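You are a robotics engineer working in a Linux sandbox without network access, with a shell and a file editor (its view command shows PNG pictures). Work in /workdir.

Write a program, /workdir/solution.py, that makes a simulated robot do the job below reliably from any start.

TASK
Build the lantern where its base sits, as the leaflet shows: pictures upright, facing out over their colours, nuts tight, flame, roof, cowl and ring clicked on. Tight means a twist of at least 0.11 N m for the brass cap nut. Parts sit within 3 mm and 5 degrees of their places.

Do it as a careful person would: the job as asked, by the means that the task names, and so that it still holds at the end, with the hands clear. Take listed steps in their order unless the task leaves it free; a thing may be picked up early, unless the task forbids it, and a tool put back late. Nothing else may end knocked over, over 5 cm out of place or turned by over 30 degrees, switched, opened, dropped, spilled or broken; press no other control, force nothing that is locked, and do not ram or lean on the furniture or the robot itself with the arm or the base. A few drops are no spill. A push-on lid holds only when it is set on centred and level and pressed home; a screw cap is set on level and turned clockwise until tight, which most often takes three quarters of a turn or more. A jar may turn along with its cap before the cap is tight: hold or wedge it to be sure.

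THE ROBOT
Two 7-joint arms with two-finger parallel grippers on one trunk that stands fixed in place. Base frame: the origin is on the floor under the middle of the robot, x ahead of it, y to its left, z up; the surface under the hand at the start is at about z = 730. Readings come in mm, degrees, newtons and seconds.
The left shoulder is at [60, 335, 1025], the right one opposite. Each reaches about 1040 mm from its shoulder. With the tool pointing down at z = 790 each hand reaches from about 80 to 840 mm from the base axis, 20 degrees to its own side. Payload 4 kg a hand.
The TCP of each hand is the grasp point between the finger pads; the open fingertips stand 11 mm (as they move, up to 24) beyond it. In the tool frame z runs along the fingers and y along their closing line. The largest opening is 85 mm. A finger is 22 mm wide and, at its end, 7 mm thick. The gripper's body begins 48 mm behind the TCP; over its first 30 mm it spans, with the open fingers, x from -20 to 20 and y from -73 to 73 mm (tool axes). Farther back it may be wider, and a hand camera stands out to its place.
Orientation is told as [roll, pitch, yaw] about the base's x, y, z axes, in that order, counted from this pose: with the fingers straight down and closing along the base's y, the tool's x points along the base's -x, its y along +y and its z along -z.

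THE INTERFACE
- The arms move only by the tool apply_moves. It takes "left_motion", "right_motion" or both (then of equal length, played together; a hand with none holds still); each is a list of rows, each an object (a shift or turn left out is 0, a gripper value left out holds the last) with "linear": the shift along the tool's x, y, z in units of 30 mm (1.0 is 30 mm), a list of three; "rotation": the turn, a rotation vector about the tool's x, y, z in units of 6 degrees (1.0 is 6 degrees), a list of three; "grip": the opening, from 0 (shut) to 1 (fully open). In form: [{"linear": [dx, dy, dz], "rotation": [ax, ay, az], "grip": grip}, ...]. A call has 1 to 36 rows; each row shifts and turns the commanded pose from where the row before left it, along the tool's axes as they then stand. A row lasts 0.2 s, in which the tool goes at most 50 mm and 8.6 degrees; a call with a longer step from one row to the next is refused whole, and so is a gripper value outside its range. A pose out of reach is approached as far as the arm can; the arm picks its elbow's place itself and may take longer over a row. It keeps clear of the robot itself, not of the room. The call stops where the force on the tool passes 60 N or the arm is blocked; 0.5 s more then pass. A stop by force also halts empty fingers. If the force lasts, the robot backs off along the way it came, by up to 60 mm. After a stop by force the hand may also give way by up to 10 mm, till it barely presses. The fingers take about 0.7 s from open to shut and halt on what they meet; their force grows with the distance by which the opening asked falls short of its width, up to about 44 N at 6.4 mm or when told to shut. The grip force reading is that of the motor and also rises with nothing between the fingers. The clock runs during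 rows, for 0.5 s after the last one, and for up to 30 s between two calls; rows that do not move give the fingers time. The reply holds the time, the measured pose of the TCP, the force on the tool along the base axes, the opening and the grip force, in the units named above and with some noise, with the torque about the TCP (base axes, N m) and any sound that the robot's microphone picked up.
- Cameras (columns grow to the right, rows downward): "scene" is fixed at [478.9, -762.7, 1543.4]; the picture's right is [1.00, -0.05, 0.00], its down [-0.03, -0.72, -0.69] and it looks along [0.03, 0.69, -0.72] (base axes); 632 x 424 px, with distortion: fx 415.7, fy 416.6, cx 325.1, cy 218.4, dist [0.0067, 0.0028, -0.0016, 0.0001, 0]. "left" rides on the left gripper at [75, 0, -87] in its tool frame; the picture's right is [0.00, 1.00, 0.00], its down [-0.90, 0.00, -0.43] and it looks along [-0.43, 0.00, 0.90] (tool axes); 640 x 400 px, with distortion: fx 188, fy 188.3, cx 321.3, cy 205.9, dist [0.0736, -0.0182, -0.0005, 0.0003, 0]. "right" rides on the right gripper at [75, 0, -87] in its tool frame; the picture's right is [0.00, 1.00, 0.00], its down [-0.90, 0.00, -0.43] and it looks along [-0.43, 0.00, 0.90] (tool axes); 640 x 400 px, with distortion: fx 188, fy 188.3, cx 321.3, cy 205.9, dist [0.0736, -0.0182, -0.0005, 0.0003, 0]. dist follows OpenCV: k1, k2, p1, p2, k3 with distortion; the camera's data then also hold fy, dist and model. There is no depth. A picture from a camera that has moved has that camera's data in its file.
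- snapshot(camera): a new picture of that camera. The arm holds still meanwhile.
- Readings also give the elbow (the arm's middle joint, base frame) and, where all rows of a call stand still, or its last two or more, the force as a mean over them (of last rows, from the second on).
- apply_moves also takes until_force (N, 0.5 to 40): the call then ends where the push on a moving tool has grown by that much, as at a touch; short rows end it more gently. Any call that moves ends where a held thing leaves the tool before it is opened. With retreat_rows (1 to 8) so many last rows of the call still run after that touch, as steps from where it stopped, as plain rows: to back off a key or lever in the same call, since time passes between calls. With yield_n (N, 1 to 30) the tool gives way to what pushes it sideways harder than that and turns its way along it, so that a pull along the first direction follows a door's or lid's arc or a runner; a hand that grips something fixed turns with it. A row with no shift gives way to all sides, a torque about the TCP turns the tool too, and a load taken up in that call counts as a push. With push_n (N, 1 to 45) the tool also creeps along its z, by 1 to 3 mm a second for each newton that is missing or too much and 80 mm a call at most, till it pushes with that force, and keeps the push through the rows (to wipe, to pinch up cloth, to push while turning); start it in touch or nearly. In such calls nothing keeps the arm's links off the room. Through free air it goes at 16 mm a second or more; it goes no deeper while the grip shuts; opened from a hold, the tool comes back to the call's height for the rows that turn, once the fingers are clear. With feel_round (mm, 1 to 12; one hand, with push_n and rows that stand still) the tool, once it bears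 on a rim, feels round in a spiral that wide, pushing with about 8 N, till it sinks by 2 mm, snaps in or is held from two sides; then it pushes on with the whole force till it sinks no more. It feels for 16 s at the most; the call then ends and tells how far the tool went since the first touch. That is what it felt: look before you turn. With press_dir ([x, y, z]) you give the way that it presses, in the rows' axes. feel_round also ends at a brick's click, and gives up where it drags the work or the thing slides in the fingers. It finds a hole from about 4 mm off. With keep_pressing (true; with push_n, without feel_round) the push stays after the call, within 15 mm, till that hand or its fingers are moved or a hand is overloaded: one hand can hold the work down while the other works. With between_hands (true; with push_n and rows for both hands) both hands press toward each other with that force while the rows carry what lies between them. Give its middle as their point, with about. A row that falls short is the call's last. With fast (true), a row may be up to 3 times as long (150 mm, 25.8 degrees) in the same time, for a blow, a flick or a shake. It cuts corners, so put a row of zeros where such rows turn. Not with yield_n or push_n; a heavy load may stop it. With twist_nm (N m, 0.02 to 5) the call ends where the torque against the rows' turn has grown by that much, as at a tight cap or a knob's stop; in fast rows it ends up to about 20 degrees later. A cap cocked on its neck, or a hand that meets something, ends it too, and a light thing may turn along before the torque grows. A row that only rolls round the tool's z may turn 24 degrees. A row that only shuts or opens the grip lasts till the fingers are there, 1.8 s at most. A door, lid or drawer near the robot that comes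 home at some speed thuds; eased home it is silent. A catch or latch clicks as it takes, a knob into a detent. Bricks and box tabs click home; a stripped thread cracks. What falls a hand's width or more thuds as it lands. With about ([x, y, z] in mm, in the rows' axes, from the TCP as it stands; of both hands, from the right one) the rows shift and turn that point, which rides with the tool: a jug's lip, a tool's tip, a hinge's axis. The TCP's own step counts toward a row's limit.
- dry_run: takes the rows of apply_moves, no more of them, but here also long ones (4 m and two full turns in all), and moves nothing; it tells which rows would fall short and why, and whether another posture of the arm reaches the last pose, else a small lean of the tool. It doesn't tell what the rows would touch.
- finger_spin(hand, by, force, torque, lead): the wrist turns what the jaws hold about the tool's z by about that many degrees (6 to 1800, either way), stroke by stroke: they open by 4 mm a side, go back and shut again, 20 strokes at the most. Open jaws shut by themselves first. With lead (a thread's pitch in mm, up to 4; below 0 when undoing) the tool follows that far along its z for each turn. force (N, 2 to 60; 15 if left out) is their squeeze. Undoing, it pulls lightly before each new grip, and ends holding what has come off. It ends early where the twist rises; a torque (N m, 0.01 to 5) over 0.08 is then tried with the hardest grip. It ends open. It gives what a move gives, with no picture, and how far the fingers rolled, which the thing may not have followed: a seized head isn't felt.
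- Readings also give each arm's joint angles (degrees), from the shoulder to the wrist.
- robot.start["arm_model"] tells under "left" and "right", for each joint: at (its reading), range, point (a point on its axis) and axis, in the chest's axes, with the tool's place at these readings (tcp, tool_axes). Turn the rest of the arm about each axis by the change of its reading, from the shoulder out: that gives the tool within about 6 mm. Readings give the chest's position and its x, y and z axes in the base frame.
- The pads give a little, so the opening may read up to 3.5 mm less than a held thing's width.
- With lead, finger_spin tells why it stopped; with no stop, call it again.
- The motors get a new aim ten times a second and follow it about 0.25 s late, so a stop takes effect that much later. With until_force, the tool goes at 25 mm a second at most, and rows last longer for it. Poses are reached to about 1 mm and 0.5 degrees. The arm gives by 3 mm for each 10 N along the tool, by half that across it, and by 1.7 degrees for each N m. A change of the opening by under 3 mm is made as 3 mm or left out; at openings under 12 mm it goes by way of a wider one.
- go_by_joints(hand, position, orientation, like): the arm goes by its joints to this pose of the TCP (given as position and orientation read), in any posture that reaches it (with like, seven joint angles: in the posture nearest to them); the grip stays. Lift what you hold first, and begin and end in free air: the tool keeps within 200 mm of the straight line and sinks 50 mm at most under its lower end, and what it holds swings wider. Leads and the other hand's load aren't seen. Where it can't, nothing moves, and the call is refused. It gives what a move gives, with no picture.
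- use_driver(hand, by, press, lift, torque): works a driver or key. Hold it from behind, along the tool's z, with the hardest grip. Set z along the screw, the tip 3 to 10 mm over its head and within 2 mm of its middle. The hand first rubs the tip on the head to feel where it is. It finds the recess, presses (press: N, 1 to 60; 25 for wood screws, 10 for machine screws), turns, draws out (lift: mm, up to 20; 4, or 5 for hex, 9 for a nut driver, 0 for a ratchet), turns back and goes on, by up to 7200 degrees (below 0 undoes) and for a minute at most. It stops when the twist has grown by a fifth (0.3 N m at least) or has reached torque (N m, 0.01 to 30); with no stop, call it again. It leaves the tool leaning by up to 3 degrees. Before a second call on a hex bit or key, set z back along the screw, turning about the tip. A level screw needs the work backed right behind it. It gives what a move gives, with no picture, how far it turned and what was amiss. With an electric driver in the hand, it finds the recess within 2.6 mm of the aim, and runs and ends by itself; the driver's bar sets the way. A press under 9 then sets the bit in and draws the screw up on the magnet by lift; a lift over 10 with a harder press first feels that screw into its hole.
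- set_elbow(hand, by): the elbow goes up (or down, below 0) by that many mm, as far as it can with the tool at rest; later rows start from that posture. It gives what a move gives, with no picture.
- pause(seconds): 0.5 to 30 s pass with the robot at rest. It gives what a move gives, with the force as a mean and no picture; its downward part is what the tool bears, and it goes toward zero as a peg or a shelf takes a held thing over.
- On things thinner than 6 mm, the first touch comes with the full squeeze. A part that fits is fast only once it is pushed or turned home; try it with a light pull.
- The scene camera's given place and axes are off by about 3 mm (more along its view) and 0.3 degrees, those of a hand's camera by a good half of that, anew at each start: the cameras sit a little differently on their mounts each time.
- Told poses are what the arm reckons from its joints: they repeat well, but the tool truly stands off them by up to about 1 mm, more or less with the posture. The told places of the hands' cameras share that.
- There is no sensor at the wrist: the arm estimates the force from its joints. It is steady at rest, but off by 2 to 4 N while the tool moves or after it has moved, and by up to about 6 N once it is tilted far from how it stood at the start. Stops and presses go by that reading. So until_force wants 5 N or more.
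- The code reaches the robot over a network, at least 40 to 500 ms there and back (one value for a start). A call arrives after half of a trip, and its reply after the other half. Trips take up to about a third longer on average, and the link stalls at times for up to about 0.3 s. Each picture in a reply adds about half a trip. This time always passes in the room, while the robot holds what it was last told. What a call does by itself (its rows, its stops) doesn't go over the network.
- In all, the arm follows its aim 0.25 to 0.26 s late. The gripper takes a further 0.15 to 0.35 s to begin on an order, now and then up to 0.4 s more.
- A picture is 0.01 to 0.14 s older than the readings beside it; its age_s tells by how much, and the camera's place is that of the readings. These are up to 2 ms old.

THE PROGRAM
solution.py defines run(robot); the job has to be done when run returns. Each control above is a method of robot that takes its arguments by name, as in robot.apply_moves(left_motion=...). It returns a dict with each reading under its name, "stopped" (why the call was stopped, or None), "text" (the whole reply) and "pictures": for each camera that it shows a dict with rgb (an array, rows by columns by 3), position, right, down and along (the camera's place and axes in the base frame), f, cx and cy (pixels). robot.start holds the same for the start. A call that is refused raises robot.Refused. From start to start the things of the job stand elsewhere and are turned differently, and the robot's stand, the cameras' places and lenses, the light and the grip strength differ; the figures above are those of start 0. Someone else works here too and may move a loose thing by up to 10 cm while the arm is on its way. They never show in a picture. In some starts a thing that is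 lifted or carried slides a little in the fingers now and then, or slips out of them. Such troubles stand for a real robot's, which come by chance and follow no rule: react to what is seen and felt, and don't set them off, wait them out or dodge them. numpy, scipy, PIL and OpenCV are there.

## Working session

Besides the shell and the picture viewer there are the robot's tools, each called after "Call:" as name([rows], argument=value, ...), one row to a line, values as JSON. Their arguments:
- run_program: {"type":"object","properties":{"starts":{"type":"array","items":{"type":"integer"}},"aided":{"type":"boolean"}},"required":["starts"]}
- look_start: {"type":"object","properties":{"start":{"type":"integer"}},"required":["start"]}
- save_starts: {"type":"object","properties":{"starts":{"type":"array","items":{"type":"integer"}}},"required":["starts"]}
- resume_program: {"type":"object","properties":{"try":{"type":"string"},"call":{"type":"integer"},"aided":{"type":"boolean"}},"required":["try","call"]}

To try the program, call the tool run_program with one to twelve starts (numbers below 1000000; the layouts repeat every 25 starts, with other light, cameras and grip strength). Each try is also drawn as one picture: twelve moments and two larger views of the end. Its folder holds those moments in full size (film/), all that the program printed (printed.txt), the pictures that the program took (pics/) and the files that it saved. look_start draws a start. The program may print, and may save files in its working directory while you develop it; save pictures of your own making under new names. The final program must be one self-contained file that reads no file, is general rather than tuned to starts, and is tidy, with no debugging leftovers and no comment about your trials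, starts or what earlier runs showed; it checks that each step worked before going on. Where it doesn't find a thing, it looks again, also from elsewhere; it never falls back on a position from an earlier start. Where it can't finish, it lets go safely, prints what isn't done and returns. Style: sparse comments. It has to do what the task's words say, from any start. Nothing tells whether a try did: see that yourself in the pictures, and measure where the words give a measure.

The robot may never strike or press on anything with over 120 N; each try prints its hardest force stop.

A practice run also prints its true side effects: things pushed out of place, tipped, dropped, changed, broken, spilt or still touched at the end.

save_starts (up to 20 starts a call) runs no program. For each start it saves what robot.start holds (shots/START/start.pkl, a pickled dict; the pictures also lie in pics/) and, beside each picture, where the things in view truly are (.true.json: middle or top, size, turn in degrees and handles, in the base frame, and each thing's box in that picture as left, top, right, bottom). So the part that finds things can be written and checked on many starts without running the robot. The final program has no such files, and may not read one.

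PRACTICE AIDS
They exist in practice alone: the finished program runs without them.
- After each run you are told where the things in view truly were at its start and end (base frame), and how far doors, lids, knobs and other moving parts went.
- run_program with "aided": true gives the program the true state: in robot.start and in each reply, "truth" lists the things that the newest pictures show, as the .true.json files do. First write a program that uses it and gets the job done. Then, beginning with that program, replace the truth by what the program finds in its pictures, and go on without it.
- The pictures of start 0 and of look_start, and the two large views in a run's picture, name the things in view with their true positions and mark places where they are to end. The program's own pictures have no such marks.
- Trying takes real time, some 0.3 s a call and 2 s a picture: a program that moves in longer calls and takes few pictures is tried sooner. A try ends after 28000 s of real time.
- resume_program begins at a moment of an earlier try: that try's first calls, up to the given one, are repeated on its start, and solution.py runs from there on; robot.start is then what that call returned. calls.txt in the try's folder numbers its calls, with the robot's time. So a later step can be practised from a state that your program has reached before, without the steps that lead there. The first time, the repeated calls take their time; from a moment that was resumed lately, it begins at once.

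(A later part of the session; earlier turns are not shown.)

```bash
cd /workdir && cat src/f_arm.py src/g_plan.py
```

```text
# ---------------------------------------------------------------- an arm

UPPER_ARM, FOREARM, WRIST = 420.8, 314.4, 309.5


class Mishap(Exception):
    """A step went wrong in a way that another try may mend."""


class Slipped(Mishap):
    """The held part has left the fingers."""


class Lost(Exception):
    """The job cannot be finished."""


def tool_pose(position, yaw, lean=0):
    """Fingers down with the camera looking along `yaw`; a positive lean brings the camera on top."""
    return shift(position) @ turn(yaw * Z) @ turn(lean * Y) @ DOWN


def raised(pose, height):
    return shift(height * Z) @ pose


def withdrawn(tool, distance):
    """The tool pose moved up as steeply as the plane of its pads allows."""
    return shift(distance * unit(Z - tool[2, 1] * tool[:3, 1])) @ tool


def straight(a, b, step):
    """Poses from a, left out, to b."""
    count = max(1, int(np.ceil(np.divide(apart(a, b), (step, 8.4)).max())))
    move, spin = b[:3, 3] - a[:3, 3], rotation_vector(inverse(a) @ b)
    return [shift(move * k / count) @ a @ turn(spin * k / count) for k in range(1, count + 1)]


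def rows_through(poses):
    return [{'linear': list(local(a, b[:3, 3]) / 30), 'rotation': list(rotation_vector(inverse(a) @ b) / 6)}
            for a, b in zip(poses, poses[1:])]


class Arm:
    def __init__(self, robot, side):
        self.robot, self.side, self.reply = robot, side, robot.start
        in_chest = self.reply['arm_model'][side]['point'][1]
        self.shoulder = np.dot(in_chest, self.reply['chest axes']) + self.reply['chest position']
        self.sign = np.sign(in_chest[1])
        self.bias, self.mount, self.grey = np.zeros(3), np.eye(4), np.zeros(3)
        self.aim = self.pose
        self.part = self.hold = self.width = None
        self.sounds = ''

    @property
    def pose(self):
        pose = shift(self.reply[self.side + '_position'] + self.bias)
        pose[:3, :3] = Rotation.from_euler('xyz', self.reply[self.side + '_orientation'], degrees=True).as_matrix()
        return pose @ DOWN

    @property
    def gap(self):
        return float(np.clip(self.reply[self.side + '_finger_gap'], 0, FULL_GAP))

    @property
    def force(self):
        return np.array(self.reply[self.side + '_contact_force'])

    @property
    def hand(self):
        return Thing(hand_shape(round(self.gap)), self.pose)

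    @property
    def rest(self):
        return tool_pose(self.shoulder + (390, 190 * self.sign, -25), 180)

    @property
    def tangled(self):
        """Whether the shoulder or the wrist has flipped out of the posture that all plans count on."""
        joints = self.reply[self.side + '_joint angles']
        return joints[1] < 0 or abs(joints[2]) > 110 or abs(joints[4]) > 100

    def wrist(self, pose):
        return pose[..., :3, 3] - WRIST * pose[..., :3, 2]

    def elbow(self, pose):
        way = self.wrist(pose) - self.shoulder
        stretch = norm(way, axis=-1, keepdims=True)
        along, share = way / stretch, np.minimum((UPPER_ARM ** 2 - FOREARM ** 2 + stretch ** 2) / (2 * stretch), UPPER_ARM)
        return self.shoulder + share * along + np.sqrt(UPPER_ARM ** 2 - share ** 2) * unit(Z - along * along[..., 2:])

    def bones(self, pose):
        joints = [self.shoulder, self.elbow(pose), self.wrist(pose), carry(pose, -160 * Z)]
        return join(outline(joints, 40))[0]

    def posture(self, pose):
        """Stretch of the arm, bend of the wrist and roll of the hand, with the elbow up."""
        wrist = self.wrist(pose)
        forearm = unit(wrist - self.elbow(pose))
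        x, y, z = np.einsum('...i,...ij->j...', forearm, pose[..., :3, :3])
        downward = np.sign(forearm[..., 2] * z - pose[..., 2, 2])
        return norm(wrist - self.shoulder, axis=-1), np.degrees(np.arccos(z)), bearing(downward * np.array([x, y]))

    def strain(self, pose):
        """Small in mid-range, 1 at the limit of the arm's joints."""
        stretch, bend, roll = self.posture(pose)
        return np.abs([(stretch - 515) / 216, (bend - 66) / 45, roll / 156]).max(0) ** 8

    def eased(self, pose):
        """The pose, leaning towards the shoulder as far as it must to be in reach."""
        for _ in range(25):
            stretch, bend, _ = self.posture(pose)
            if stretch < 731 and bend < 112:
                break
            pose = pose @ turn(2 * unit(swing(Z, local(pose, 2 * pose[:3, 3] - self.shoulder))))
        return pose

    def aloft(self, pose):
        """The pose, moved to a height where the arm may change its posture."""
        return self.eased(raised(pose, max(self.shoulder[2] + 45 - pose[2, 3], 0)))

    def sweep(self, a, b):
        """Poses from a, left out, to b, rolling the way that the wrist can."""
        ends = []
        for pose in a, b:
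            lean = swing(-Z, pose[:3, 2])
            yaw = bearing(-(turn(-lean) @ pose)[:3, 0])
            expected = self.posture(pose)[2] + bearing(self.wrist(pose) - self.shoulder) + 180
            ends.append(np.r_[pose[:3, 3], lean, expected + (yaw - expected + 180) % 360 - 180])
        change = ends[1] - ends[0]
        count = int(max(norm(change[:3]) / 34, (norm(change[3:6]) + abs(change[6])) / 8.3)) + 1
        return [self.eased(shift(v[:3]) @ turn(v[3:6]) @ turn(v[6] * Z) @ DOWN)
                for v in np.linspace(*ends, count + 1)[1:]]

    def call(self, control, **arguments):
        try:
            self.reply = getattr(self.robot, control)(**arguments)
        except self.robot.Refused as refusal:
            raise Mishap(f'the robot refused a move: {refusal}')
        stopped = self.reply['stopped'] or ''
        self.sounds += ''.join(row for row in self.reply['text'].splitlines() if row.startswith('heard'))
        if stopped or control != 'apply_moves':
            self.aim = self.pose
        if self.part:
            self.part.pose = self.pose @ self.hold
            if 'left the tool' in stopped or self.gap < 0.5 * self.width:
                part, self.part, self.aim = self.part, None, self.pose
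                raise Slipped(f'the {part.name} slipped out')
        return stopped

    def send(self, rows, **options):
        return self.call('apply_moves', **{self.side + '_motion': rows}, **options)

    def manages(self, poses):
        rows = rows_through([self.aim] + poses[:-1:1 + len(poses) // 35] + poses[-1:])
        return 'fall short' not in self.robot.dry_run(**{self.side + '_motion': rows})['text']

    def follow(self, poses, gap=None, step=36.0, slack=18, **options):
        """Moves through the poses, setting the gap after the first; tells whether one of the options stopped it."""
        legs = [straight(a, b, step) for a, b in zip([self.aim] + poses, poses)]
        path = sum(legs, [])
        rows = rows_through([self.aim] + path)
        if gap is not None:
            rows[len(legs[0])]['grip'] = min(gap / FULL_GAP, 1.0)
        for first in range(0, len(rows), 36):
            stopped, end = self.send(rows[first:first + 36], **options), path[first:first + 36][-1]
            if stopped and options:
                return True
            if stopped or np.greater(apart(self.pose, end), (slack, 8)).any():
                self.aim = self.pose
                raise Mishap(f'the {self.side} arm was held up')
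            self.aim = end
        return False

    def settle(self, pose, point=(0, 0, 20), within=0.3):
        """Corrects the hand till a point that rides with it is where this pose would have it."""
        for _ in range(4):
            if norm(carry(self.pose, point) - carry(pose, point)) < within and apart(self.pose, pose)[1] < 0.4:
                break
            self.aim = self.pose
            self.follow([pose, pose])
        self.aim = pose

    def feel(self, pose, step, force=7):
        """Goes straight to the pose unless something bears against the hand; tells whether it got there."""
        while True:
            before = self.pose
            if not self.follow([pose], step=step, until_force=force):
                return True
            if apart(before, self.pose)[0] < 1.2:
                return False
            step = min(step, 1.5) if apart(self.pose, pose)[0] < 30 else step

    def feel_round(self):
        self.send([{}] * 2, push_n=8, press_dir=list(-self.pose[2, :3]), feel_round=3)
        self.aim = self.pose

    def bear_down(self):
        """Presses harder and harder, giving way sideways, till something snaps."""
        start, idle = self.pose, self.force
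        while 'snap' not in self.sounds and self.force[2] < 50 and self.pose[2, 3] > start[2, 3] - 8:
            self.follow([shift(*0.2 * (self.force - idle)[:2], -3) @ self.aim] * 2, step=1.5, slack=70)
        self.follow([self.pose], step=8)

    def come_to_rest(self):
        for _ in range(5):
            before = self.pose
            self.send([{}])
            if apart(before, self.pose)[0] < 0.4:
                break

    def set_gap(self, gap):
        self.send([{'grip': min(gap / FULL_GAP, 1.0)}])

    def unfold(self, pose):
        """Goes to the pose by its joints, and ends with the elbow up."""
        heading, roll = bearing(self.wrist(pose) - self.shoulder), self.posture(pose)[2]
        self.call('go_by_joints', hand=self.side, position=list(pose[:3, 3] - self.bias),
                  orientation=list(Rotation.from_matrix((pose @ DOWN)[:3, :3]).as_euler('xyz', degrees=True)),
                  like=[-heading * self.sign, 30, 0, 80, 0, 70, -roll * self.sign])

    def look(self):
        return View(self.robot.snapshot(camera=self.side)['pictures'][self.side], self)


# ---------------------------------------------------------------- planning

ROOMY = 14.0
BOARD_RIM = join(outline([(x, y, BOARD) for x, y in [BOARD_LOW, (BOARD_LOW[0], BOARD_HIGH[1]), BOARD_HIGH,
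                                                     (BOARD_HIGH[0], BOARD_LOW[1]), BOARD_LOW]], 5))[0]
LEAFLET_ZONE = carry(turn(-68 * Y), plane((0, -400), (320, 400), 16, 0).reshape(-1, 3)) + TABLE * Z


class Space:
    """Tells how much room a shape has among things."""

    def __init__(self, scene, things):
        self.scene, self.things = scene, things
        self.points = np.vstack([carry(thing.pose, thing.shape.points) for thing in things]
                                + [carry(scene.site, BOARD_RIM), carry(scene.site, LEAFLET_ZONE + scene.depth * X)])

    def room(self, shape, pose, over_floor=0):
        points = coordinates(pose, self.points)
        near = points[:, (np.abs(points - shape.centre[:, None]) < shape.half[:, None] + 25).all(0)].T
        corners = carry(pose, shape.corners)
        return min(shape.distance(near).min() if len(near) else 25, 25,
                   np.min(corners[:, 2] - self.scene.floor(corners)) + over_floor)

    def passage(self, gap, poses):
        """Least room for a hand on its way out into the open; its fingertips may come close to the floor."""
        least = np.inf
        for pose in poses:
            room = self.room(hand_shape(round(gap)), pose, 5)
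            least = min(least, room)
            if not 1 <= room < 25:
                break
        return least

    def route(self, arm, goal, gap):
        """A path that rises, crosses and sinks to the goal with room to spare; the gap changes while it crosses."""
        def least_room(poses, gaps, enough):
            riders = [(hand_shape(g), np.eye(4)) for g in set(np.round(gaps))]
            riders += [(arm.part.shape, arm.hold)] if arm.part else []
            least = np.inf
            for a, b in zip(poses, poses[1:]):
                for pose in straight(a, b, 16):
                    least = min([least] + [self.room(shape, pose @ at) for shape, at in riders])
                    if least < enough:
                        return least
            return least

        start, best = arm.aim, (0.5, None)
        heights = np.array([start[2, 3], goal[2, 3]])
        for pull, extra in itertools.product((0, 120), (None, 0, 25, 50, 80, 110, 150, 190, 240)):
            lifts = (0, 0) if extra is None else heights.max() + extra - heights
            first, last = (arm.eased(raised(pose, lift)) for pose, lift in zip((start, goal), lifts))
            across = arm.sweep(first, last)
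            if pull:
                middle = shift(-pull * X) @ across[len(across) // 2]
                across = arm.sweep(first, middle) + arm.sweep(middle, last)
            room = least_room([first] + across, (arm.gap, gap), best[0])
            if room > best[0] and least_room([start, first], [arm.gap], 0) > 0 < least_room([goal, last], [gap], 0):
                waiting = [last] * (6 - len(across)) if abs(gap - arm.gap) > 3 else []
                best = room, [first] + across + waiting + [goal, goal]
                if room >= ROOMY:
                    break
        if best[1] is None:
            raise Mishap(f'the {arm.side} hand has no clear way')
        return best[1]

    def viewpoint(self, arm, targets, through, distance, slant, unlike=(), allowed=lambda pose: True):
        """A pose from which the hand's camera sees the targets, at about this slant and unlike other sight lines."""
        middle, options = np.mean(targets, 0), []
        for yaw, lean, inward, far in itertools.product(range(0, 360, 30), (-20, 0, 20, 40, 60, 75), (2, 22), (1, 1.3, 1.7, 2.3)):
            pose = tool_pose(0 * Z, yaw, lean)
            sight = carry(pose @ turn(-inward * Y), Z)
            eye = middle - far * distance * sight
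            pose = shift(eye - carry(pose, CAMERA_AT)) @ pose
            if arm.strain(pose) < 1 and allowed(pose):
                cost = arm.strain(pose) + 3 * far + abs(angle(sight, -Z) - slant) / 20 + apart(arm.aim, pose)[1] / 120
                cost += sum(3 * (sight @ unit(other)) ** 4 for other in unlike)
                options.append((cost, pose, eye))
        best = np.inf, None
        for cost, pose, eye in sorted(options, key=lambda option: option[0]):
            if cost < best[0] and self.room(hand_shape(FULL_GAP), pose) > ROOMY + 4:
                cost += 8 * np.any([thing.hides(eye, targets, 0) for thing in self.things if thing not in through], 0).mean()
                best = min(best, (cost, pose), key=lambda option: option[0])
        return best[1]


@functools.lru_cache(None)
def attitude_on(pinch, stance, pitch):
    return pinch.stances[stance] @ tool_pose(np.mean(pinch.span) * Z, 0, pitch)


@functools.lru_cache(None)
def grips(kind, pinch, stance, pitch):
    """Tool poses on the part that leave the fingers free to shut, the longest line of contact first."""
    attitude = attitude_on(pinch, stance, pitch)
    across, depth, _ = plane((-21, -15), (21, 27), 1.4, 0).reshape(-1, 3).T[..., None]
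    tip = fingertip(pinch.width)
    x, _, z = np.outer(attitude[2, :3], spaced(*pinch.span, 1) - np.mean(pinch.span))
    margins = np.minimum(11 - np.abs(x - across), 16 - np.abs(depth - z - 16))
    worth = np.sum(0.7 * ramp(margins, 0, 4) + 0.3 * ramp(margins, 4, 9), 1)
    order = np.argsort(-worth)[:np.sum(worth > 3)]
    across, depth, worth = across[order], depth[order], worth[order]
    x, y, z = local(attitude, kind.points).T
    beside = np.abs(np.abs(y) - pinch.width / 2 - 12.2) < 10
    fouled = ((np.abs(x[beside] - across) < 13) & (z[beside] < depth + 2)).any(1)
    fouled |= ((np.abs(x - across) < 20) & (z < depth - tip - 44)).any(1)
    poses = np.tile(attitude, (len(worth), 1, 1))
    poses[:, :3, 3] = carry(attitude, np.c_[across, 0 * across, depth - tip])
    return poses[~fouled], worth[~fouled]


def cramp(room):
    return np.inf if room < 1 else (max(6 - room, 0) / 3) ** 2


def backed(pose, distance):
    return pose @ shift(-distance * Z)


def effort(arm, tools, lift):
    """Cost of working at tool poses and leaving them, endless where the arm cannot."""
    strain = arm.strain(np.array([tools, raised(tools, lift)])).max(0)
    lean, crossing = np.arccos(np.clip(-tools[..., 2, 2], -1, 1)), np.maximum(-arm.sign * arm.wrist(tools)[..., 1], 0)
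    return np.where(strain < 1, strain + 0.9 * lean ** 2 + 3 * tools[..., 2, 1] ** 2 + crossing / 150, np.inf)


class Transfer:
    """One way to take a part and bring it to a goal."""

    def __init__(self, arm, grip, width, cost):
        self.arm, self.grip, self.width, self.cost = arm, grip, width, cost
        self.opening = self.goal = None


def possible_grips(scene, arms, part, pinch, step, clear):
    """Grips whose fingertips keep off the floor here and, as `clear` tells, off what lies under the goal."""
    tip = fingertip(pinch.width)
    tips = np.transpose([(x, side * (pinch.width / 2 + out), tip - back, 1) for x in (-11, 11) for side in (-1, 1)
                         for out, back in [(0, 0), (12, 0), (18, 8)]])
    for stance, pitch in itertools.product(range(len(pinch.stances)), range(-180, 180, step)):
        roughs = backed(part.pose @ pinch.spins @ attitude_on(pinch, stance, pitch), 15)
        handy = (np.abs(roughs[:, 2, 1]) < 0.55) & (roughs[:, 2, 2] < -0.4)
        able = np.transpose([handy & (arm.strain(roughs) < 2) for arm in arms])
        for k in np.flatnonzero(able.any(1)):
            poses, worth = grips(part.shape, pinch, stance, pitch)
            on_part = np.swapaxes(pinch.spins[k] @ poses @ tips, 1, 2)[..., :3]
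            corners, approach = carry(part.pose, on_part), roughs[k, :3, 2] @ part.pose[:3, :3]
            room = np.minimum(corners[..., 2] - scene.floor(corners, 2), clear(on_part, approach))
            for index, side in itertools.product(np.flatnonzero(room.min(1) > pinch.clearance)[:1], np.flatnonzero(able[k])):
                grip, lever = pinch.spins[k] @ poses[index], norm(pinch.stances[stance][:2, 3])
                cost = 12 / worth[index] + lever / 25 + effort(arms[side], part.pose @ grip, 25)
                yield Transfer(arms[side], grip, pinch.width, cost)


def plan_transfer(arms, part, goals, space, sunk=0, entry=0, step=9):
    """The easiest transfer of the part to one of the goals, lowered by `entry` to end `sunk` deep; or None."""
    upright = goals[0][2, 2] > 0.9

    def clear_at_goal(points, approach):
        if upright:
            return points[..., 2] - sunk
        up = goals[np.argmin(goals[:, 2, :3] @ approach), 2, :3]
        return points @ up - np.min(part.shape.corners @ up) - sunk

    best, goals = None, np.array(goals)
    pinches = [part.shape.pinch] if part.pose[2, 2] > 0.7 else part.shape.pinches_lying
    transfers = [way for pinch in pinches for way in possible_grips(space.scene, arms, part, pinch, step, clear_at_goal)]
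    for transfer in sorted(transfers, key=lambda option: option.cost):
        arm, tool, bound = transfer.arm, part.pose @ transfer.grip, best.cost if best else 12
        if transfer.cost >= bound:
            break
        ends = goals @ transfer.grip
        level = np.flatnonzero((ends[:, 2, 2] < -0.4) & (np.abs(ends[:, 2, 1]) < np.abs(ends[:, 2, 1]).min() + 0.05))
        rolls = np.abs(arm.posture(ends[level])[2] - arm.posture(tool)[2])
        options = sorted(zip(effort(arm, ends[level], entry + 15) + rolls / 500, level))
        if not options or transfer.cost + options[0][0] >= bound or space.passage(transfer.width + 8, [tool]) < 1:
            continue
        way = [arm.eased(withdrawn(tool, distance)) for distance in (0, 12, 28, 45)]
        way += [arm.eased(raised(way[-1], height)) for height in range(16, 130, 16)]
        cramped, transfer.opening = min((cramp(space.passage(transfer.width + spare, way)) + cost, transfer.width + spare)
                                        for spare, cost in [(18, 0), (8, 0.5)])
        transfer.cost, taking = bound, transfer.cost + cramped
        for cost, k in options:
            if taking + cost < transfer.cost:
                way = [raised(ends[k], height) for height in np.arange(0, entry + 130, 14)]
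                cost += taking + cramp(space.passage(transfer.width + 10, way)) / 4
                if cost < transfer.cost:
                    transfer.cost, transfer.goal, best = cost, goals[k], transfer
    if step > 3 and not (best and best.cost < 5):
        return plan_transfer(arms, part, goals, space, sunk, entry, 3)
    return best


def free_spots(space, near):
    """The most open places on either half of the board, away from tall things above all."""
    spots = []
    for side in -1, 1:
        grid = carry(space.scene.site, plane((BOARD_LOW[0] + 55, 0), (30, 320), 12, BOARD).reshape(-1, 3) * (1, side, 1))
        offsets = space.points[space.points[:, 2] > grid[0, 2] + 2][::6] - grid[:, None]
        gaps = norm(offsets[..., :2], axis=2)
        worth = (4 * np.minimum(gaps.min(1), 60) + np.minimum((gaps - offsets[..., 2]).min(1), 75)
                 - norm(grid - near, axis=1) / 20)
        for _ in range(2):
            index = np.argmax(worth)
            if gaps[index].min() > 38:
                spots.append((worth[index], grid[index]))
            worth[norm(grid - grid[index], axis=1) < 60] = -np.inf
    return [spot for _, spot in sorted(spots, key=lambda spot: -spot[0])]


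def plan_detour(arms, part, space):
    """A transfer to an open place: upright if that is easy, or else lying crosswise, which is easy to stand up."""
    kind, spots, best = part.shape, free_spots(space, part.centre), None
    upright = [turn(yaw * Z) for yaw in range(0, 360, 30)]
    crosswise = [turn(yaw * Z) @ turn(tilt * X) @ repeat for yaw in (-25, 0, 25, 155, 180, 205)
                 for tilt in kind.tilts[1:2] for repeat in kind.repeats]
    elsewhere = [spot for spot in spots if norm(spot - part.centre) > 45][:1 if part.detours else None]
    for attitudes, places, drop, bother in [(upright, spots, 0, 0), (upright, spots, 3.5, 1.2),
                                            (crosswise, elsewhere, 1.5, 4.5 + 2 * part.detours)]:
        if attitudes and places and not (best and best.cost < bother + 1):
            poses = [space.scene.laid(kind, attitude, places[0]) for attitude in attitudes]
            goals = [shift(place - places[0] + drop * Z) @ pose for place in places for pose in poses]
            if transfer := plan_transfer(arms, part, goals, space, -drop):
                transfer.cost += bother
                best = best if best and best.cost < transfer.cost else transfer
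    return best
```

```bash
cd /workdir && cat src/h_build.py
```

```text
# ---------------------------------------------------------------- building

TABLE_HEIGHT = 730.0
# Places of the left hand over the base, with yaw and lean; the right hand mirrors them.
CALIBRATION_TOUR = [((-10, 70, 180), 90, 10), ((-85, 10, 180), 180, 0), ((-20, 0, 180), 180, 25), ((-20, -40, 180), 270, -25)]
SURVEY_TOURS = {'left': [((-190, 110, 180), 90, 0), ((-200, 260, 180), 90, 10), ((-100, 400, 180), 120, 15),
                         ((60, 240, 190), 180, 30), ((80, 60, 190), 180, 35)],
                'right': [((80, -130, 180), 180, 35), ((30, -450, 160), 180, 20), ((-130, -450, 160), 180, 10),
                          ((-190, -300, 160), 270, 0), ((-190, -130, 170), 270, 0)]}
SEARCH_ORDER = (FRAME, ROOF, POST, CUP, COWL, BATTERY, FLAME, BODY, RING, NUT)
SEARCH_OFFSETS = [(0, 0, 0), (50, 60, -10), (-30, -70, 0)]
RETRY_OFFSETS = [(0, 0), (0, 0), (0, 0.7), (0, -0.7), (1, 0), (-1, 0), (0, 1.4), (0, -1.4)]


class Builder:
    def __init__(self, robot):
        self.robot = robot
        self.arms = [Arm(robot, 'left'), Arm(robot, 'right')]
        self.scene = None

    def other(self, arm):
        return self.arms[arm is self.arms[0]]

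    def space(self, arm):
        return Space(self.scene, self.scene.known(arm.part) + [self.other(arm).hand])

    def move(self, arm, goal, gap=None):
        space = self.space(arm)
        path = space.route(arm, goal, gap or arm.gap)
        if not arm.manages(path):
            for roll in 0, -50, 50:
                if arm.manages(way_up := space.route(arm, arm.aloft(arm.aim @ turn(roll * Z)), arm.gap)):
                    break
            arm.follow(way_up)
            arm.unfold(arm.aloft(goal))
            path = space.route(arm, goal, gap or arm.gap)
        arm.follow(path, gap)

    def park(self, arm):
        if apart(arm.aim, arm.rest)[0] > 20:
            self.move(arm, arm.rest)
        if arm.tangled:
            arm.unfold(arm.rest)

    def call_up(self, arm):
        self.park(self.other(arm))
        if arm.tangled:
            self.park(arm)

    def look_from(self, arm, pose):
        self.move(arm, arm.eased(pose), FULL_GAP)
        return arm.look()

    # ------------------------------------------------------------ looking

    def find_site(self):
        for ahead, aside in (420, -120), (340, 40), (520, -60):
            for arm in self.arms:
                arm.unfold(tool_pose(arm.shoulder + (ahead, aside * arm.sign, -10), 180, 15))
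            views = [arm.look() for arm in self.arms]
            site = find_base(views, TABLE_HEIGHT - TABLE)
            if site is not None:
                return site
        raise Mishap('the base is not in sight')

    def calibrate(self, arm):
        self.call_up(arm)
        for rise in 0, 15, 30:
            middle = self.scene.site[:3, 3] + rise * Z
            views = [self.look_from(arm, tool_pose(middle + np.multiply(place, (1, arm.sign, 1)), yaw * arm.sign, lean))
                     for place, yaw, lean in CALIBRATION_TOUR]
            guesses = [self.scene.site, find_base(views[1:3], self.scene.site[2, 3])]
            arm.mount, site, support = max((calibrate(views, guess) for guess in guesses if guess is not None),
                                           key=lambda result: result[2])
            if support > 0.55:
                board = carry(site, plane(BOARD_LOW, BOARD_HIGH, 10, BOARD))
                arm.grey = np.median(np.vstack([sample(v.tint, v.project(board))[v.shows(board)] for v in views]), 0)
                return site, views
        raise Mishap(f'the {arm.side} camera does not make out the base')

    def tour(self, arm, offset=0, extra=()):
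        self.call_up(arm)
        views = []
        for place, yaw, lean in [*SURVEY_TOURS[arm.side], *extra]:
            pose = tool_pose(carry(self.scene.site, place) + offset, yaw, lean)
            while self.space(arm).room(hand_shape(FULL_GAP), arm.eased(pose)) < ROOMY:
                pose = shift(-10, 0, 15) @ pose
            views.append(self.look_from(arm, pose))
        return views

    def survey(self):
        """Finds the base, calibrates both cameras on it and finds the parts."""
        self.scene, views, sites = Scene(self.find_site()), [], []
        for arm in self.arms:
            site, seen = self.calibrate(arm)
            sites.append(site)
            views += seen + self.tour(arm)
        site = shift(np.mean(sites, 0)[:3, 3]) @ turn(bearing(np.mean(sites, 0)[:3, 0]) * Z)
        for arm, own in zip(self.arms, sites):
            arm.bias = site[:3, 3] - own[:3, 3]
            arm.aim = arm.pose
        self.scene = Scene(site)
        for offset in SEARCH_OFFSETS[::-1]:
            if self.scene.sort_panels(views):
                break
            views += self.tour(self.arms[0], offset)
        else:
            raise Mishap('the pictures on the panels cannot be made out')
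        self.discover(views)

    def discover(self, views):
        for kind in SEARCH_ORDER:
            missing = [part for part in self.scene.parts if part.shape is kind and part.pose is None]
            if missing:
                self.scene.discover(missing, views)

    def search(self, part):
        for offset in SEARCH_OFFSETS:
            views = []
            for arm in self.arms:
                views += self.tour(arm, offset, [((x, 50 * arm.sign, 210), 180, lean) for x, lean in [(-190, 10), (20, 30)]])
            self.discover(views)
            if part.pose is not None:
                return
        raise Lost(f'the {part.name} is nowhere in sight')

    def inspect(self, part):
        """Close pictures of a part from different sides."""
        targets, views = circle(0.6 * part.shape.radius, part.centre, 99)[0], []
        for arm in sorted(self.arms, key=lambda arm: norm(arm.shoulder - part.centre)):
            for slant in (45, 45, 10)[:3 - len(views)]:
                self.call_up(arm)
                lines = [part.centre - view.eye for view in views]
                pose = self.space(arm).viewpoint(arm, targets, [part], 100 + part.shape.radius, slant, lines)
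                if pose is None or any(angle(part.centre - carry(pose, CAMERA_AT), other) < 15 for other in lines):
                    break
                views.append(self.look_from(arm, pose))
        if not views:
            raise Mishap(f'no camera gets near the {part.name}')
        return views

    def locate(self, part):
        """Makes sure of a loose part's pose, searching for it if it is not where it was."""
        for _ in range(3):
            if part.pose is None:
                self.search(part)
            views, spot = self.inspect(part), part.centre
            score, pose = self.scene.recognise(part, views, spot)
            if score < 0.62 and len(part.shape.tilts) > 1:
                score, pose = self.scene.recognise(part, views, spot, thorough=True)
            if score > 0.42:
                flipped = part.shape is PANEL and pose[:3, 1] @ part.pose[:3, 1] < 0
                part.pose, part.inspected = pose @ QUARTERS[2 * flipped], True
                return
            part.pose = None
            self.scene.discover([part], views)
        raise Mishap(f'the {part.name} cannot be made out')

    def sight(self, arm, helper):
        """Measures the held part and its mates in the same pictures; returns its seat as the mates truly stand."""
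        arm.come_to_rest()
        part, views = arm.part, [hand.look() for hand in (arm, helper) if hand]
        things = self.scene.known(None, part.seat[:3, 3], 200) + [Thing(finger_shape(round(arm.gap)), arm.pose)]
        for view in views:
            self.scene.anchor(view, part.mates, things)
        for mate in part.mates:
            mate.pose = fit(mate.shape, mate.seat, views, (0.8, 0.8, 0.4, 0.5, 0.5, 2.5), 2.5,
                            others=[thing for thing in things if thing is not mate])[0]
        tool, others = shift(views[0].offset) @ arm.pose, [thing for thing in things if thing is not part]
        pads = tool_pose(carry(tool, (fingertip(arm.gap) - 10) * Z), bearing(tool[:3, 1]) - 90)
        part.pose = fit_held(part.shape, tool @ arm.hold, views, pads, others)
        arm.hold = inverse(tool) @ part.pose
        part.pose = arm.pose @ arm.hold
        return shift(-views[0].offset) @ true_seat(part)

    # ------------------------------------------------------------ handling

    def plan(self, part, things=None):
        """A transfer of the part straight to its seat, or None."""
        if part.pose[2, 2] < 0.8:
            return None
        space = Space(self.scene, things or self.scene.known(part))
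        goals = [part.seat @ repeat for repeat in part.shape.repeats]
        return plan_transfer(self.arms, part, goals, space, part.sunk, part.entry)

    def pick(self, part, transfer):
        arm, kind = transfer.arm, part.shape
        self.call_up(arm)
        ready = arm.eased(withdrawn(part.pose @ transfer.grip, 45))
        self.move(arm, ready, transfer.opening)
        view, others, part.certain = arm.look(), self.scene.known(part, part.centre, 150), False
        if len(visible_edges(view, kind, part.pose, others)[0]) > 30:
            pose, support = fit(kind, part.pose, [view], (2, 2, 0.2, 0.5, 0.5, 3), 3.5, others=others)
            if support < 0.2:
                raise Mishap(f'the {part.name} has moved')
            part.pose = pose
        part.origin, tool = part.pose, part.pose @ transfer.grip
        arm.follow([withdrawn(tool, 28)], step=10)
        if not self.take_hold(arm, tool, transfer.width):
            arm.set_gap(transfer.opening)
            arm.follow([ready], step=15)
            raise Mishap(f'the fingers missed the {part.name}')
        missed = local(arm.pose, tool[:3, 3]) * (1, 0, 1)
        arm.part, arm.hold = part, shift(missed) @ inverse(transfer.grip)
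        self.lift(arm)

    def take_hold(self, arm, tool, width):
        """Feels down to the tool pose and shuts the fingers; tells whether they hold something of this width."""
        arm.width = width
        if arm.feel(withdrawn(tool, 3), 8):
            arm.follow([tool])
            arm.settle(tool, within=0.7)
            arm.set_gap(0)
        return abs(arm.gap - width) < min(2.5, width / 2)

    def lift(self, arm):
        """Draws the held part straight up, clear of its stand or its seat."""
        part, tool = arm.part, arm.aim
        across, up = np.split(local(part.seat, part.pose[:3, 3]), [2])
        height = max(part.entry + 5 - up[0], 5) if norm(across) < 10 else 25
        if norm(across) < 10 and not arm.feel(raised(tool, height), 5, 12):
            raise Mishap(f'the {part.name} is stuck')
        arm.follow([withdrawn(tool, height), arm.eased(withdrawn(tool, height + 20))], step=12)

    def release(self, arm):
        arm.part = None
        arm.set_gap(arm.width + 10)
        arm.follow([arm.eased(withdrawn(arm.aim, height)) for height in (20, 45)], step=12)

    def put_down(self, arm, goal):
        tool = goal @ inverse(arm.hold)
        self.move(arm, arm.eased(raised(tool, 42)))
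        if arm.feel(raised(tool, 4), 5):
            arm.feel(raised(tool, -0.5), 1)
        arm.follow([arm.pose])
        self.release(arm)

    def post_helper(self, arm):
        """Brings the free hand's camera to where it sees the held part and its mates from the side."""
        helper, part = self.other(arm), arm.part
        wide, _, high = part.shape.corners.max(0)
        targets = carry(part.pose, [(x * wide, 0, z) for x in (-0.8, 0, 0.8) for z in (-20, 0, high / 3, high / 1.5)])
        lowered = Thing(arm.hand.shape, part.seat @ inverse(arm.hold))
        space = Space(self.scene, self.scene.known() + [arm.hand, lowered])
        bones = cKDTree(np.vstack([arm.bones(arm.pose), arm.bones(lowered.pose)]))
        unlike = [part.centre - carry(arm.pose, CAMERA_AT)] + [part.seat[:3, 0]] * 4 * (part.shape is PANEL)
        for berth in 160, 200, 250:
            pose = space.viewpoint(helper, targets, [part, lowered], 110 + 0.6 * part.shape.radius, 65, unlike,
                                   lambda pose: bones.query(helper.bones(pose))[0].min() > berth)
            try:
                if pose is not None and helper.manages(path := space.route(helper, pose, FULL_GAP)):
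                    helper.follow(path, FULL_GAP)
                    return helper
            except Mishap:
                self.park(helper)
        return None

    def lower(self, arm, seat):
        """Slides the held part down to its seat; returns how far above that it stops."""
        mouth = max(arm.part.entry - 17, -2)
        for height, step in (mouth, 1.2), (min(mouth, 10), 5), (-2, 1.5):
            descent = (arm.aim @ arm.hold)[2, 3] - seat[2, 3] - height
            if descent > 0.5 and not arm.feel(raised(arm.aim, -descent), step):
                break
        return arm.part.pose[2, 3] - seat[2, 3]

    def insert(self, arm):
        part = arm.part

        def over(seat, height):
            return raised(seat, part.entry + height) @ inverse(arm.hold)

        self.move(arm, arm.eased(over(true_seat(part), 25)))
        helper = self.post_helper(arm)
        for offset in RETRY_OFFSETS:
            seat = self.sight(arm, helper)
            aimed = over(seat @ shift(*offset, 0), 2.5)
            arm.feel(aimed, 5)
            arm.settle(aimed, arm.hold[:3, 3])
            proud = self.lower(arm, seat)
            if proud > 3 and part.shape is not PANEL:
                arm.feel_round()
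                proud = self.lower(arm, seat)
            if 3 < proud < 25:
                proud = self.lower(arm, self.sight(arm, helper))
            if proud < (25 if part.shape is PANEL else 3.5):
                self.release(arm)
                self.confirm(part, part.seat, [hand.look() for hand in (arm, helper) if hand])
                part.placed = True
                return
            arm.feel(raised(arm.pose, max(part.entry + 7 - proud, 7)), 5, 12)
        raise Mishap(f'the {part.name} does not go home')

    def confirm(self, part, seat, views):
        """Checks in pictures that a part that was let go sits in its seat."""
        others = self.scene.known(part, part.centre, 200)
        pose, support = fit(part.shape, seat, views, (1.5, 1.5, 2, 1.5, 1.5, 3), 4, others=others)
        part.pose = seat
        if support < 0.3 or norm(carry(pose, part.shape.centre) - part.centre) > 5:
            raise Mishap(f'the {part.name} is not seen in its seat')

    def grip_seated(self, part, width, height):
        """Grips a seated part with the fingertips at this height on it, as upright as an arm can; returns that arm."""
        options = []
        for arm, lean in itertools.product(self.arms, range(-20, 21)):
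            tools = part.pose @ part.shape.repeats @ backed(tool_pose((height + abs(lean) / 5) * Z, 0, lean), fingertip(width))
            costs = abs(lean) + effort(arm, tools, 3) + np.abs(arm.posture(tools)[2]) / 200
            options.append((costs.min(), arm, tools[costs.argmin()]))
        _, arm, tool = min(options, key=lambda option: option[0])
        self.call_up(arm)
        self.move(arm, arm.eased(raised(tool, 45)), width + 12)
        arm.follow([arm.eased(raised(tool, 25))], step=10)
        if not self.take_hold(arm, tool, width):
            self.release(arm)
            part.placed = False
            raise Mishap(f'the {part.name} is not in its seat')
        return arm

    def press(self, part):
        if not any('snap' in arm.sounds for arm in self.arms):
            arm = self.grip_seated(part, part.knob[0], part.knob[1] + 1.5)
            arm.bear_down()
            self.release(arm)
            if 'snap' not in arm.sounds:
                part.placed = False
                raise Mishap(f'the {part.name} did not click')
        for arm in self.arms:
            arm.sounds = ''

    def tighten(self, nut):
        arm = self.grip_seated(nut, NUT.pinch.width, 3)
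        for _ in range(7):
            arm.call('finger_spin', hand=arm.side, by=1500, force=20, torque=0.16, lead=PITCH / 2)
            slipped_at = re.findall(r'at about ([\d.]+) N m', arm.reply['text'])
            tight = 'rose to the torque' in arm.reply['text'] or any(float(twist) >= 0.13 for twist in slipped_at)
            if tight or arm.gap < arm.width:
                break
        self.release(arm)
        nut.pose = raised(nut.seat, -THREAD)
        if not tight:
            raise Mishap('a cap nut is not tight yet')
        self.confirm(nut, nut.pose, [arm.look()])

    def recover(self):
        """Puts back what a hand still holds and brings both hands clear."""
        for arm in sorted(self.arms, key=lambda arm: arm.part is not None):
            if arm.part:
                self.lift(arm)
                self.put_down(arm, arm.part.origin)
            try:
                self.park(arm)
            except Mishap:
                arm.feel(arm.eased(raised(backed(arm.aim, 30), 30)), 5, 15)
                self.park(arm)

    def fallen(self, part):
        """Where to look first for a part that has slipped out."""
        for pose in part.origin, part.seat:
            if norm((part.centre - carry(pose, part.shape.centre))[:2]) < 15:
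                return pose
        return self.scene.laid(part.shape, shift(-part.pose[:3, 3]) @ part.pose, part.centre)

    def set_aside(self, part):
        transfer = plan_detour(self.arms, part, Space(self.scene, self.scene.known(part)))
        if not transfer:
            raise Mishap(f'the {part.name} cannot be reached')
        self.pick(part, transfer)
        self.put_down(transfer.arm, transfer.goal)

    def clear_ahead(self, part):
        """Moves a part out while it can be had, if the lantern would hem it in by the time it is due."""
        def cost(things):
            transfer = self.plan(part, things) or plan_detour(self.arms, part, Space(self.scene, things))
            return transfer.cost if transfer else np.inf

        if part.pose is None or norm(local(self.scene.site, part.centre) - 50 * X) > 200:
            return
        if not part.inspected:
            self.locate(part)
        index = self.scene.parts.index(part)
        built = [Thing(earlier.shape, earlier.seat) for earlier in self.scene.parts[:index]]
        left = [later for later in self.scene.parts[index + 1:] if later.pose is not None]
        if cost(self.scene.jig + built + left) > max(cost(self.scene.known(part)) + 1, 3):
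            self.locate(part)
            if plan_detour(self.arms, part, Space(self.scene, self.scene.known(part))):
                self.set_aside(part)

    def install(self, part):
        while not part.placed:
            if not part.certain:
                self.locate(part)
            if not part.knob and any(np.less(apart(part.pose, part.seat @ r), (2, 8)).all() for r in part.shape.repeats):
                part.placed = True
            elif transfer := self.plan(part):
                part.seat = transfer.goal
                self.pick(part, transfer)
                self.insert(transfer.arm)
            elif part.detours < 6:
                part.detours += 1
                self.set_aside(part)
            else:
                raise Lost(f'the {part.name} offers no grip')
        if part.shape is NUT:
            self.tighten(part)
        if part.knob:
            self.press(part)
        part.done = True

    def persist(self, step, part, tries=6):
        for attempt in range(tries):
            try:
                if attempt:
                    self.recover()
                return step(part)
            except Mishap as mishap:
                print(f'Trouble: {mishap}.')
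                if isinstance(mishap, Slipped):
                    part.pose = self.fallen(part)
        raise Lost(f'the {part.name} could not be fitted')

    def build(self):
        self.survey()
        parts = self.scene.parts
        for previous, part in zip(parts[-1:] + parts, parts):
            if part.shape in (CUP, POST, PANEL) and previous.shape is not part.shape:
                for late in parts:
                    if late.shape in (NUT, COWL, RING):
                        self.persist(self.clear_ahead, late)
            self.persist(self.install, part)

    def stand_back(self):
        for _ in range(3 if self.scene else 0):
            try:
                return self.recover()
            except Mishap as mishap:
                print(f'Trouble: {mishap}.')


def true_seat(part):
    """The part's seat, moved as its mates stand off theirs where it meets them."""
    if not part.mates:
        return part.seat
    mouth = raised(part.seat, part.entry)
    nominal = np.array([np.clip(local(mouth, mate.seat[:3, 3]), -46, 46) * X for mate in part.mates])
    actual = np.array([carry(inverse(mouth) @ mate.pose @ inverse(mate.seat) @ mouth, point)
                       for mate, point in zip(part.mates, nominal)])
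    skew = np.degrees(actual[:, 1] @ nominal[:, 0] / (nominal[:, 0] @ nominal[:, 0] + 1))
    return part.seat @ shift(*actual.mean(0)[:2], 0) @ turn(skew * Z)


def run(robot):
    builder = Builder(robot)
    try:
        builder.build()
    except (Mishap, Lost) as trouble:
        print(f'Stopped: {trouble}.')
    builder.stand_back()
    left = [part.name for part in builder.scene.parts if not part.done] if builder.scene else ['everything']
    print('Not done: ' + ', '.join(left) + '.' if left else 'The lantern is built.')
```

```bash
cd /workdir && cat dev/log.py; ls tools exp runs | head -120; cat tools/ev.sh tools/w.sh tools/mk.sh tools/all.sh
```

```text
# ================================================================ development logging (not in the final program)
import os, pickle, time, traceback, sys
np.set_printoptions(precision=1, suppress=True, linewidth=200)
_T0 = time.time(); _LOG = open('log.txt', 'w'); _say = print
_START = int(os.getcwd().split('start')[-1]) if 'start' in os.getcwd() else -1
_S = {'b': None, 'n': 0, 't': 0, 'stack': [], 'truth': []}
def print(*a):
    _say('%6.1f' % _S['t'], *a, file=_LOG, flush=True)
_KN = {id(v): k for k, v in list(globals().items()) if isinstance(v, Kind)}
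def _pz(pose): return '%s t%.1f@%.0f' % (pose[:3, 3], angle(pose[:3, 2], Z), bearing(pose[:3, 2]))
def _truth(part):
    tt = [t for t in _S['truth'] or [] if part.name in t['name'] and 'centre' in t]
    if not tt or part.pose is None: return ''
    t = min(tt, key=lambda t: norm(t['centre'] - part.centre))
    return 'TRUE-est %s tilt %s/%.1f yaw %s' % (t['centre'] - part.centre, t.get('tilt'), angle(part.pose[:3, 2], Z), t.get('yaw'))
_call = Arm.call
class _Stop(BaseException): pass
LIMIT, REAL = 3900, 7000
def _logged_call(self, control, **k):
    before = self.reply
    if _S['t'] > LIMIT or time.time() - _T0 > REAL: raise _Stop()
    try:
        return _call(self, control, **k)
    finally:
        r, h = self.reply, self.side
        if r is not before:
            old, _S['t'], _S['truth'] = _S['truth'] or [], r['time'], r.get('truth')
            held = [a.part.name for a in _S['b'].arms if a.part]
            for a, b in zip(old, _S['truth'] or []):
                if a['name'] == b['name'] and not any(n in a['name'] for n in held) and norm(np.subtract(a['centre'], b['centre'])) > 4: print('MOVED', a['name'], a['centre'], b['centre'], b.get('tilt'), '/'.join(_S['stack']))
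            ex = [l for l in r['text'].split('\n') if l and not l.startswith(('time', 'left_', 'right_', 'chest', 'left joints', 'right joints'))]
            rows = k.get(h + '_motion', [])
            o = {a: b for a, b in k.items() if a not in (h + '_motion', 'press_dir', 'position', 'orientation', 'like', 'hand')}
            print('   ', h[0], '/'.join(_S['stack'][-1:]), len(rows) or control, o or '', self.pose[:3, 3], np.array(r[h + '_orientation']), 'F', np.array(r[h + '_contact_force']),
                  'M', r[h + '_moment'], 'g', r[h + '_finger_gap'], r[h + '_grasp_force'], 'q', np.round(r[h + '_joint angles']).astype(int), *ex)
Arm.call = _logged_call
def _look(self):
    r = self.robot.snapshot(camera=self.side); p = dict(r['pictures'][self.side]); v = View(p, self)
    _S['truth'] = r.get('truth'); _S['n'] += 1; v.n = _S['n']; sc = _S['b'].scene
    p['rgb'] = cv2.imencode('.png', p['rgb'], [cv2.IMWRITE_PNG_COMPRESSION, 1])[1]
    os.makedirs('v', exist_ok=True)
    pickle.dump(dict(picture=p, side=self.side, pose=self.pose, gap=self.gap, bias=self.bias, mount=self.mount, grey=self.grey, truth=r.get('truth'), tag=list(_S['stack']),
                     site=sc and sc.site, poses=sc and [q.pose for q in sc.parts], seats=sc and [q.seat for q in sc.parts], time=_S['t'],
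                     arms=[(a.pose, a.gap, a.part and sc.parts.index(a.part), a.hold) for a in _S['b'].arms]), open('v/%d.pkl' % v.n, 'wb'))
    print('    look', v.n, self.side[0], '/'.join(_S['stack']))
    return v
Arm.look = _look
_fit = fit
def fit(shape, pose, views, *a, **k):
    out = _fit(shape, pose, views, *a, **k)
    if _S['stack'] and _S['stack'][-1] not in ('recognise', 'held'):
        print('  fit', _KN.get(id(shape)), [v.n for v in views], 'sup %.2f' % out[1], 'd', out[0][:3, 3] - pose[:3, 3], 'rot', rotation_vector(out[0] @ inverse(pose)), '->', _pz(out[0]), 'off', *[v.offset for v in views if v.offset.any()])
        pickle.dump((_KN.get(id(shape)), [(v.n, v.pose) for v in views], pose, out, list(_S['stack'])), open('fits.pkl', 'ab'))
    return out
_held = fit_held
def fit_held(shape, pose, views, *a):
    _S['stack'].append('held'); t0 = time.process_time()
    try: out = _held(shape, pose, views, *a)
    finally: _S['stack'].pop()
    sup = _fit(shape, out, views, [0.01] * 6, 1, others=a[1])[1]
    print('  held', _KN.get(id(shape)), [v.n for v in views], 'sup %.2f' % sup, 'd', out[:3, 3] - pose[:3, 3], 'rot', rotation_vector(out @ inverse(pose)), 'off', *[v.offset for v in views], 'cpu %.0f' % (time.process_time() - t0))
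    pickle.dump((_KN.get(id(shape)), [(v.n, v.pose) for v in views], pose, (out, sup), list(_S['stack'])), open('fits.pkl', 'ab'))
    return out
def _wrap(cls, name, after=None):
    if not hasattr(cls, name): return
    f = getattr(cls, name)
    def g(self, *a, **k):
        _S['stack'].append(name); t0 = time.process_time()
        try:
            out = f(self, *a, **k)
        finally:
            _S['stack'].pop()
        if after: after(self, out, time.process_time() - t0, *a, **k)
        return out
    setattr(cls, name, g)
def _rec(self, out, dt, part, views, spot, *a, **k):
    print('  recognise', part.name, [v.n for v in views], spot, k or '', 'score %.2f' % out[0], carry(out[1], part.shape.centre), 'tilt %.0f' % angle(out[1][:3, 2], Z), 'cpu %.0f' % dt)
    pickle.dump((_KN.get(id(part.shape)), [(v.n, v.pose) for v in views], spot, out[::-1], _S['stack'] + ['recognise']), open('fits.pkl', 'ab'))
def _surv(self, out, dt):
    print('SITE', _pz(self.scene.site), 'yaw %.2f' % bearing(self.scene.site[:3, 0]), [(a.bias, a.mount[:3, 3]) for a in self.arms], 'cpu %.0f' % dt)
    pickle.dump([p.pose for p in self.scene.parts], open('found.pkl', 'wb'))
    for p in self.scene.parts: print('FOUND', p.name, None if p.pose is None else '%s %.0f' % (p.centre, angle(p.pose[:3, 2], Z)))
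def _pick(self, out, dt, part, t):
    print('PICKED', part.name, t.arm.side, 'cost %.1f' % t.cost, 'open', t.opening, 'lean %.0f->%.0f' % (angle((part.origin @ t.grip)[:3, 2], -Z), angle((t.goal @ t.grip)[:3, 2], -Z)), _truth(part))
def _sight(self, out, dt, arm, *a, **k):
    print('SIGHT', arm.part.name, 'part', _pz(arm.part.pose), 'seat', _pz(out), 'yaw %.1f/%.1f' % (bearing(arm.part.pose[:3, 0]), bearing(out[:3, 0])), _truth(arm.part))
_wrap(Scene, 'recognise', _rec); _wrap(Builder, 'survey', _surv); _wrap(Builder, 'pick', _pick); _wrap(Builder, 'sight', _sight)
_wrap(Builder, 'locate', lambda s, o, dt, part, *a: print('LOCATED', part.name, part.centre, 'cpu %.0f' % dt, _truth(part)))
_wrap(Builder, 'lower', lambda s, o, dt, arm, *a: print('LOWERED', arm.part.name, 'proud %.1f' % o, _truth(arm.part)))
_wrap(Builder, 'install', lambda s, o, dt, part: print('DONE', part.name, 'real %d' % (time.time() - _T0), _truth(part)))
_wrap(Arm, 'bear_down'); _wrap(Arm, 'unfold', lambda s, o, dt, *a: print('UNFOLDED', s.side, '/'.join(_S['stack'])))
def _manages(self, poses):
    t0 = time.time(); rows = rows_through([self.aim] + poses[:-1:1 + len(poses) // 35] + poses[-1:])
    text = self.robot.dry_run(**{self.side + '_motion': rows})['text']; _S['dry'] = _S.get('dry', 0) + time.time() - t0
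    if 'fall short' in text: print('SHORT', self.side, '/'.join(_S['stack']), len(rows), text[-170:], 'real %d' % _S['dry'])
    return 'fall short' not in text
Arm.manages = _manages
for _n in 'calibrate tour search inspect release put_down post_helper insert tighten recover set_aside park move lift confirm press grip_seated'.split(): _wrap(Builder, _n)
_persist = Builder.persist
TRIES = 6
def _go_on(self, step, part, **k):
    try:
        return _persist(self, step, part, TRIES)
    except Exception as e:
        print('GAVE UP', part.name, e if isinstance(e, (Mishap, Lost)) else traceback.format_exc()); _say('GAVE UP', part.name)
        _S['fails'] = _S.get('fails', 0) + 1
        if _S['fails'] > GO_ON: raise _Stop()
        try: self.recover()
        except Mishap as m:
            print('recover failed', m)
            for a in self.arms:
                a.part = None; a.aim = a.pose; a.set_gap(a.gap + 12); a.follow([a.eased(raised(a.aim, max(0, 1000 - a.aim[2, 3])))])
GO_ON = 1
Builder.persist = _go_on
_init = Builder.__init__
def _new(self, robot):
    _S['b'] = self; _init(self, robot)
Builder.__init__ = _new
_run = run
def run(robot):
    try: _run(robot)
    except _Stop: _say('GUARD')
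    except Exception as e:
        print(traceback.format_exc()); _say('CRASH', repr(e)[:100])
exp:
e1.py
e2.py
e3.py
e4.py
e5.py
e6.py
e7.py
e8.py
lib0.py
lib1.py
x14.py

runs:
002_start1
004_start0
005_start0
006_start0
007_start0
008_start0
009_start0
010_start1
010_start10
010_start12
010_start19
010_start2
010_start22
010_start23
010_start4
010_start5
010_start6
010_start8
010_start9
011_start0
013_start0
013_start11
013_start2
013_start23
013_start8
014_start13
014_start14
014_start15
014_start16
014_start17
014_start18
014_start20
014_start21
014_start24
014_start3
014_start5
014_start7
015_start0
015_start1
015_start10
015_start16
015_start19
015_start21
015_start23
015_start24
015_start3
015_start4
015_start6
015_start9
016_start100
016_start101
016_start102
016_start105
016_start108
016_start112
016_start115
016_start118
016_start121
016_start122
016_start123
016_start124

tools:
all.sh
cal0.py
cal1.py
cal_start0.pkl
cam.py
chk.py
conf.py
det.py
dev.py
ed.py
ev.sh
fake.py
flips.py
found0.pkl
found1.pkl
found10.pkl
found11.pkl
found12.pkl
found13.pkl
found14.pkl
found15.pkl
found16.pkl
found17.pkl
found18.pkl
found19.pkl
found2.pkl
found20.pkl
found21.pkl
found22.pkl
found23.pkl
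found24.pkl
found3.pkl
found4.pkl
found5.pkl
found6.pkl
found7.pkl
found8.pkl
found9.pkl
lg.sh
meas.py
mk.sh
moved.py
pl.py
#!/bin/bash
# ev.sh RUN START [T0 T1]: events
awk -v a=${3:-0} -v b=${4:-99999} '$1+0>=a && $1+0<=b' /workdir/runs/0$1_start$2/log.txt | grep -E "${P:-PICKED|Trouble|GAVE|DONE|CLICK|LOWERED|Traceback|Stopped|Not done}" | sed -E 's/ +/ /g; s/\[ /[/g; s/ \]/]/g; s/ yaw [-0-9.]+$//; s/TRUE-est/T/; s/real [0-9]+//' | cut -c1-${C:-110}
#!/bin/bash
# w.sh RUN START T0 T1 [cols]: log window without joint angles
awk -v a=$3 -v b=$4 '$1+0>=a && $1+0<=b' /workdir/runs/0$1_start$2/log.txt | sed -E 's/ q \[[^]]*\]//; s/  +/ /g; s/\[ /[/g; s/ \]/]/g; s/stopped: the force on the tool changed/FORCE/; s/\{.until_force.: ([0-9]+)\}/uf\1/' | if [ -z "$M" ]; then sed -E 's/ M \[[^]]*\]//'; else cat; fi | grep -v " look " | cut -c1-${5:-190}
#!/bin/bash
cd /workdir; cat src/*.py dev/log.py "$@" > solution.py; python -m py_compile solution.py && wc -l solution.py
#!/bin/bash
# all.sh TOOL [starts]: run a tool over starts on both cores
cd /workdir; t=$1; shift; echo ${@:-$(seq 0 24)} | OMP_NUM_THREADS=1 xargs -n1 -P2 python tools/$t.py
```

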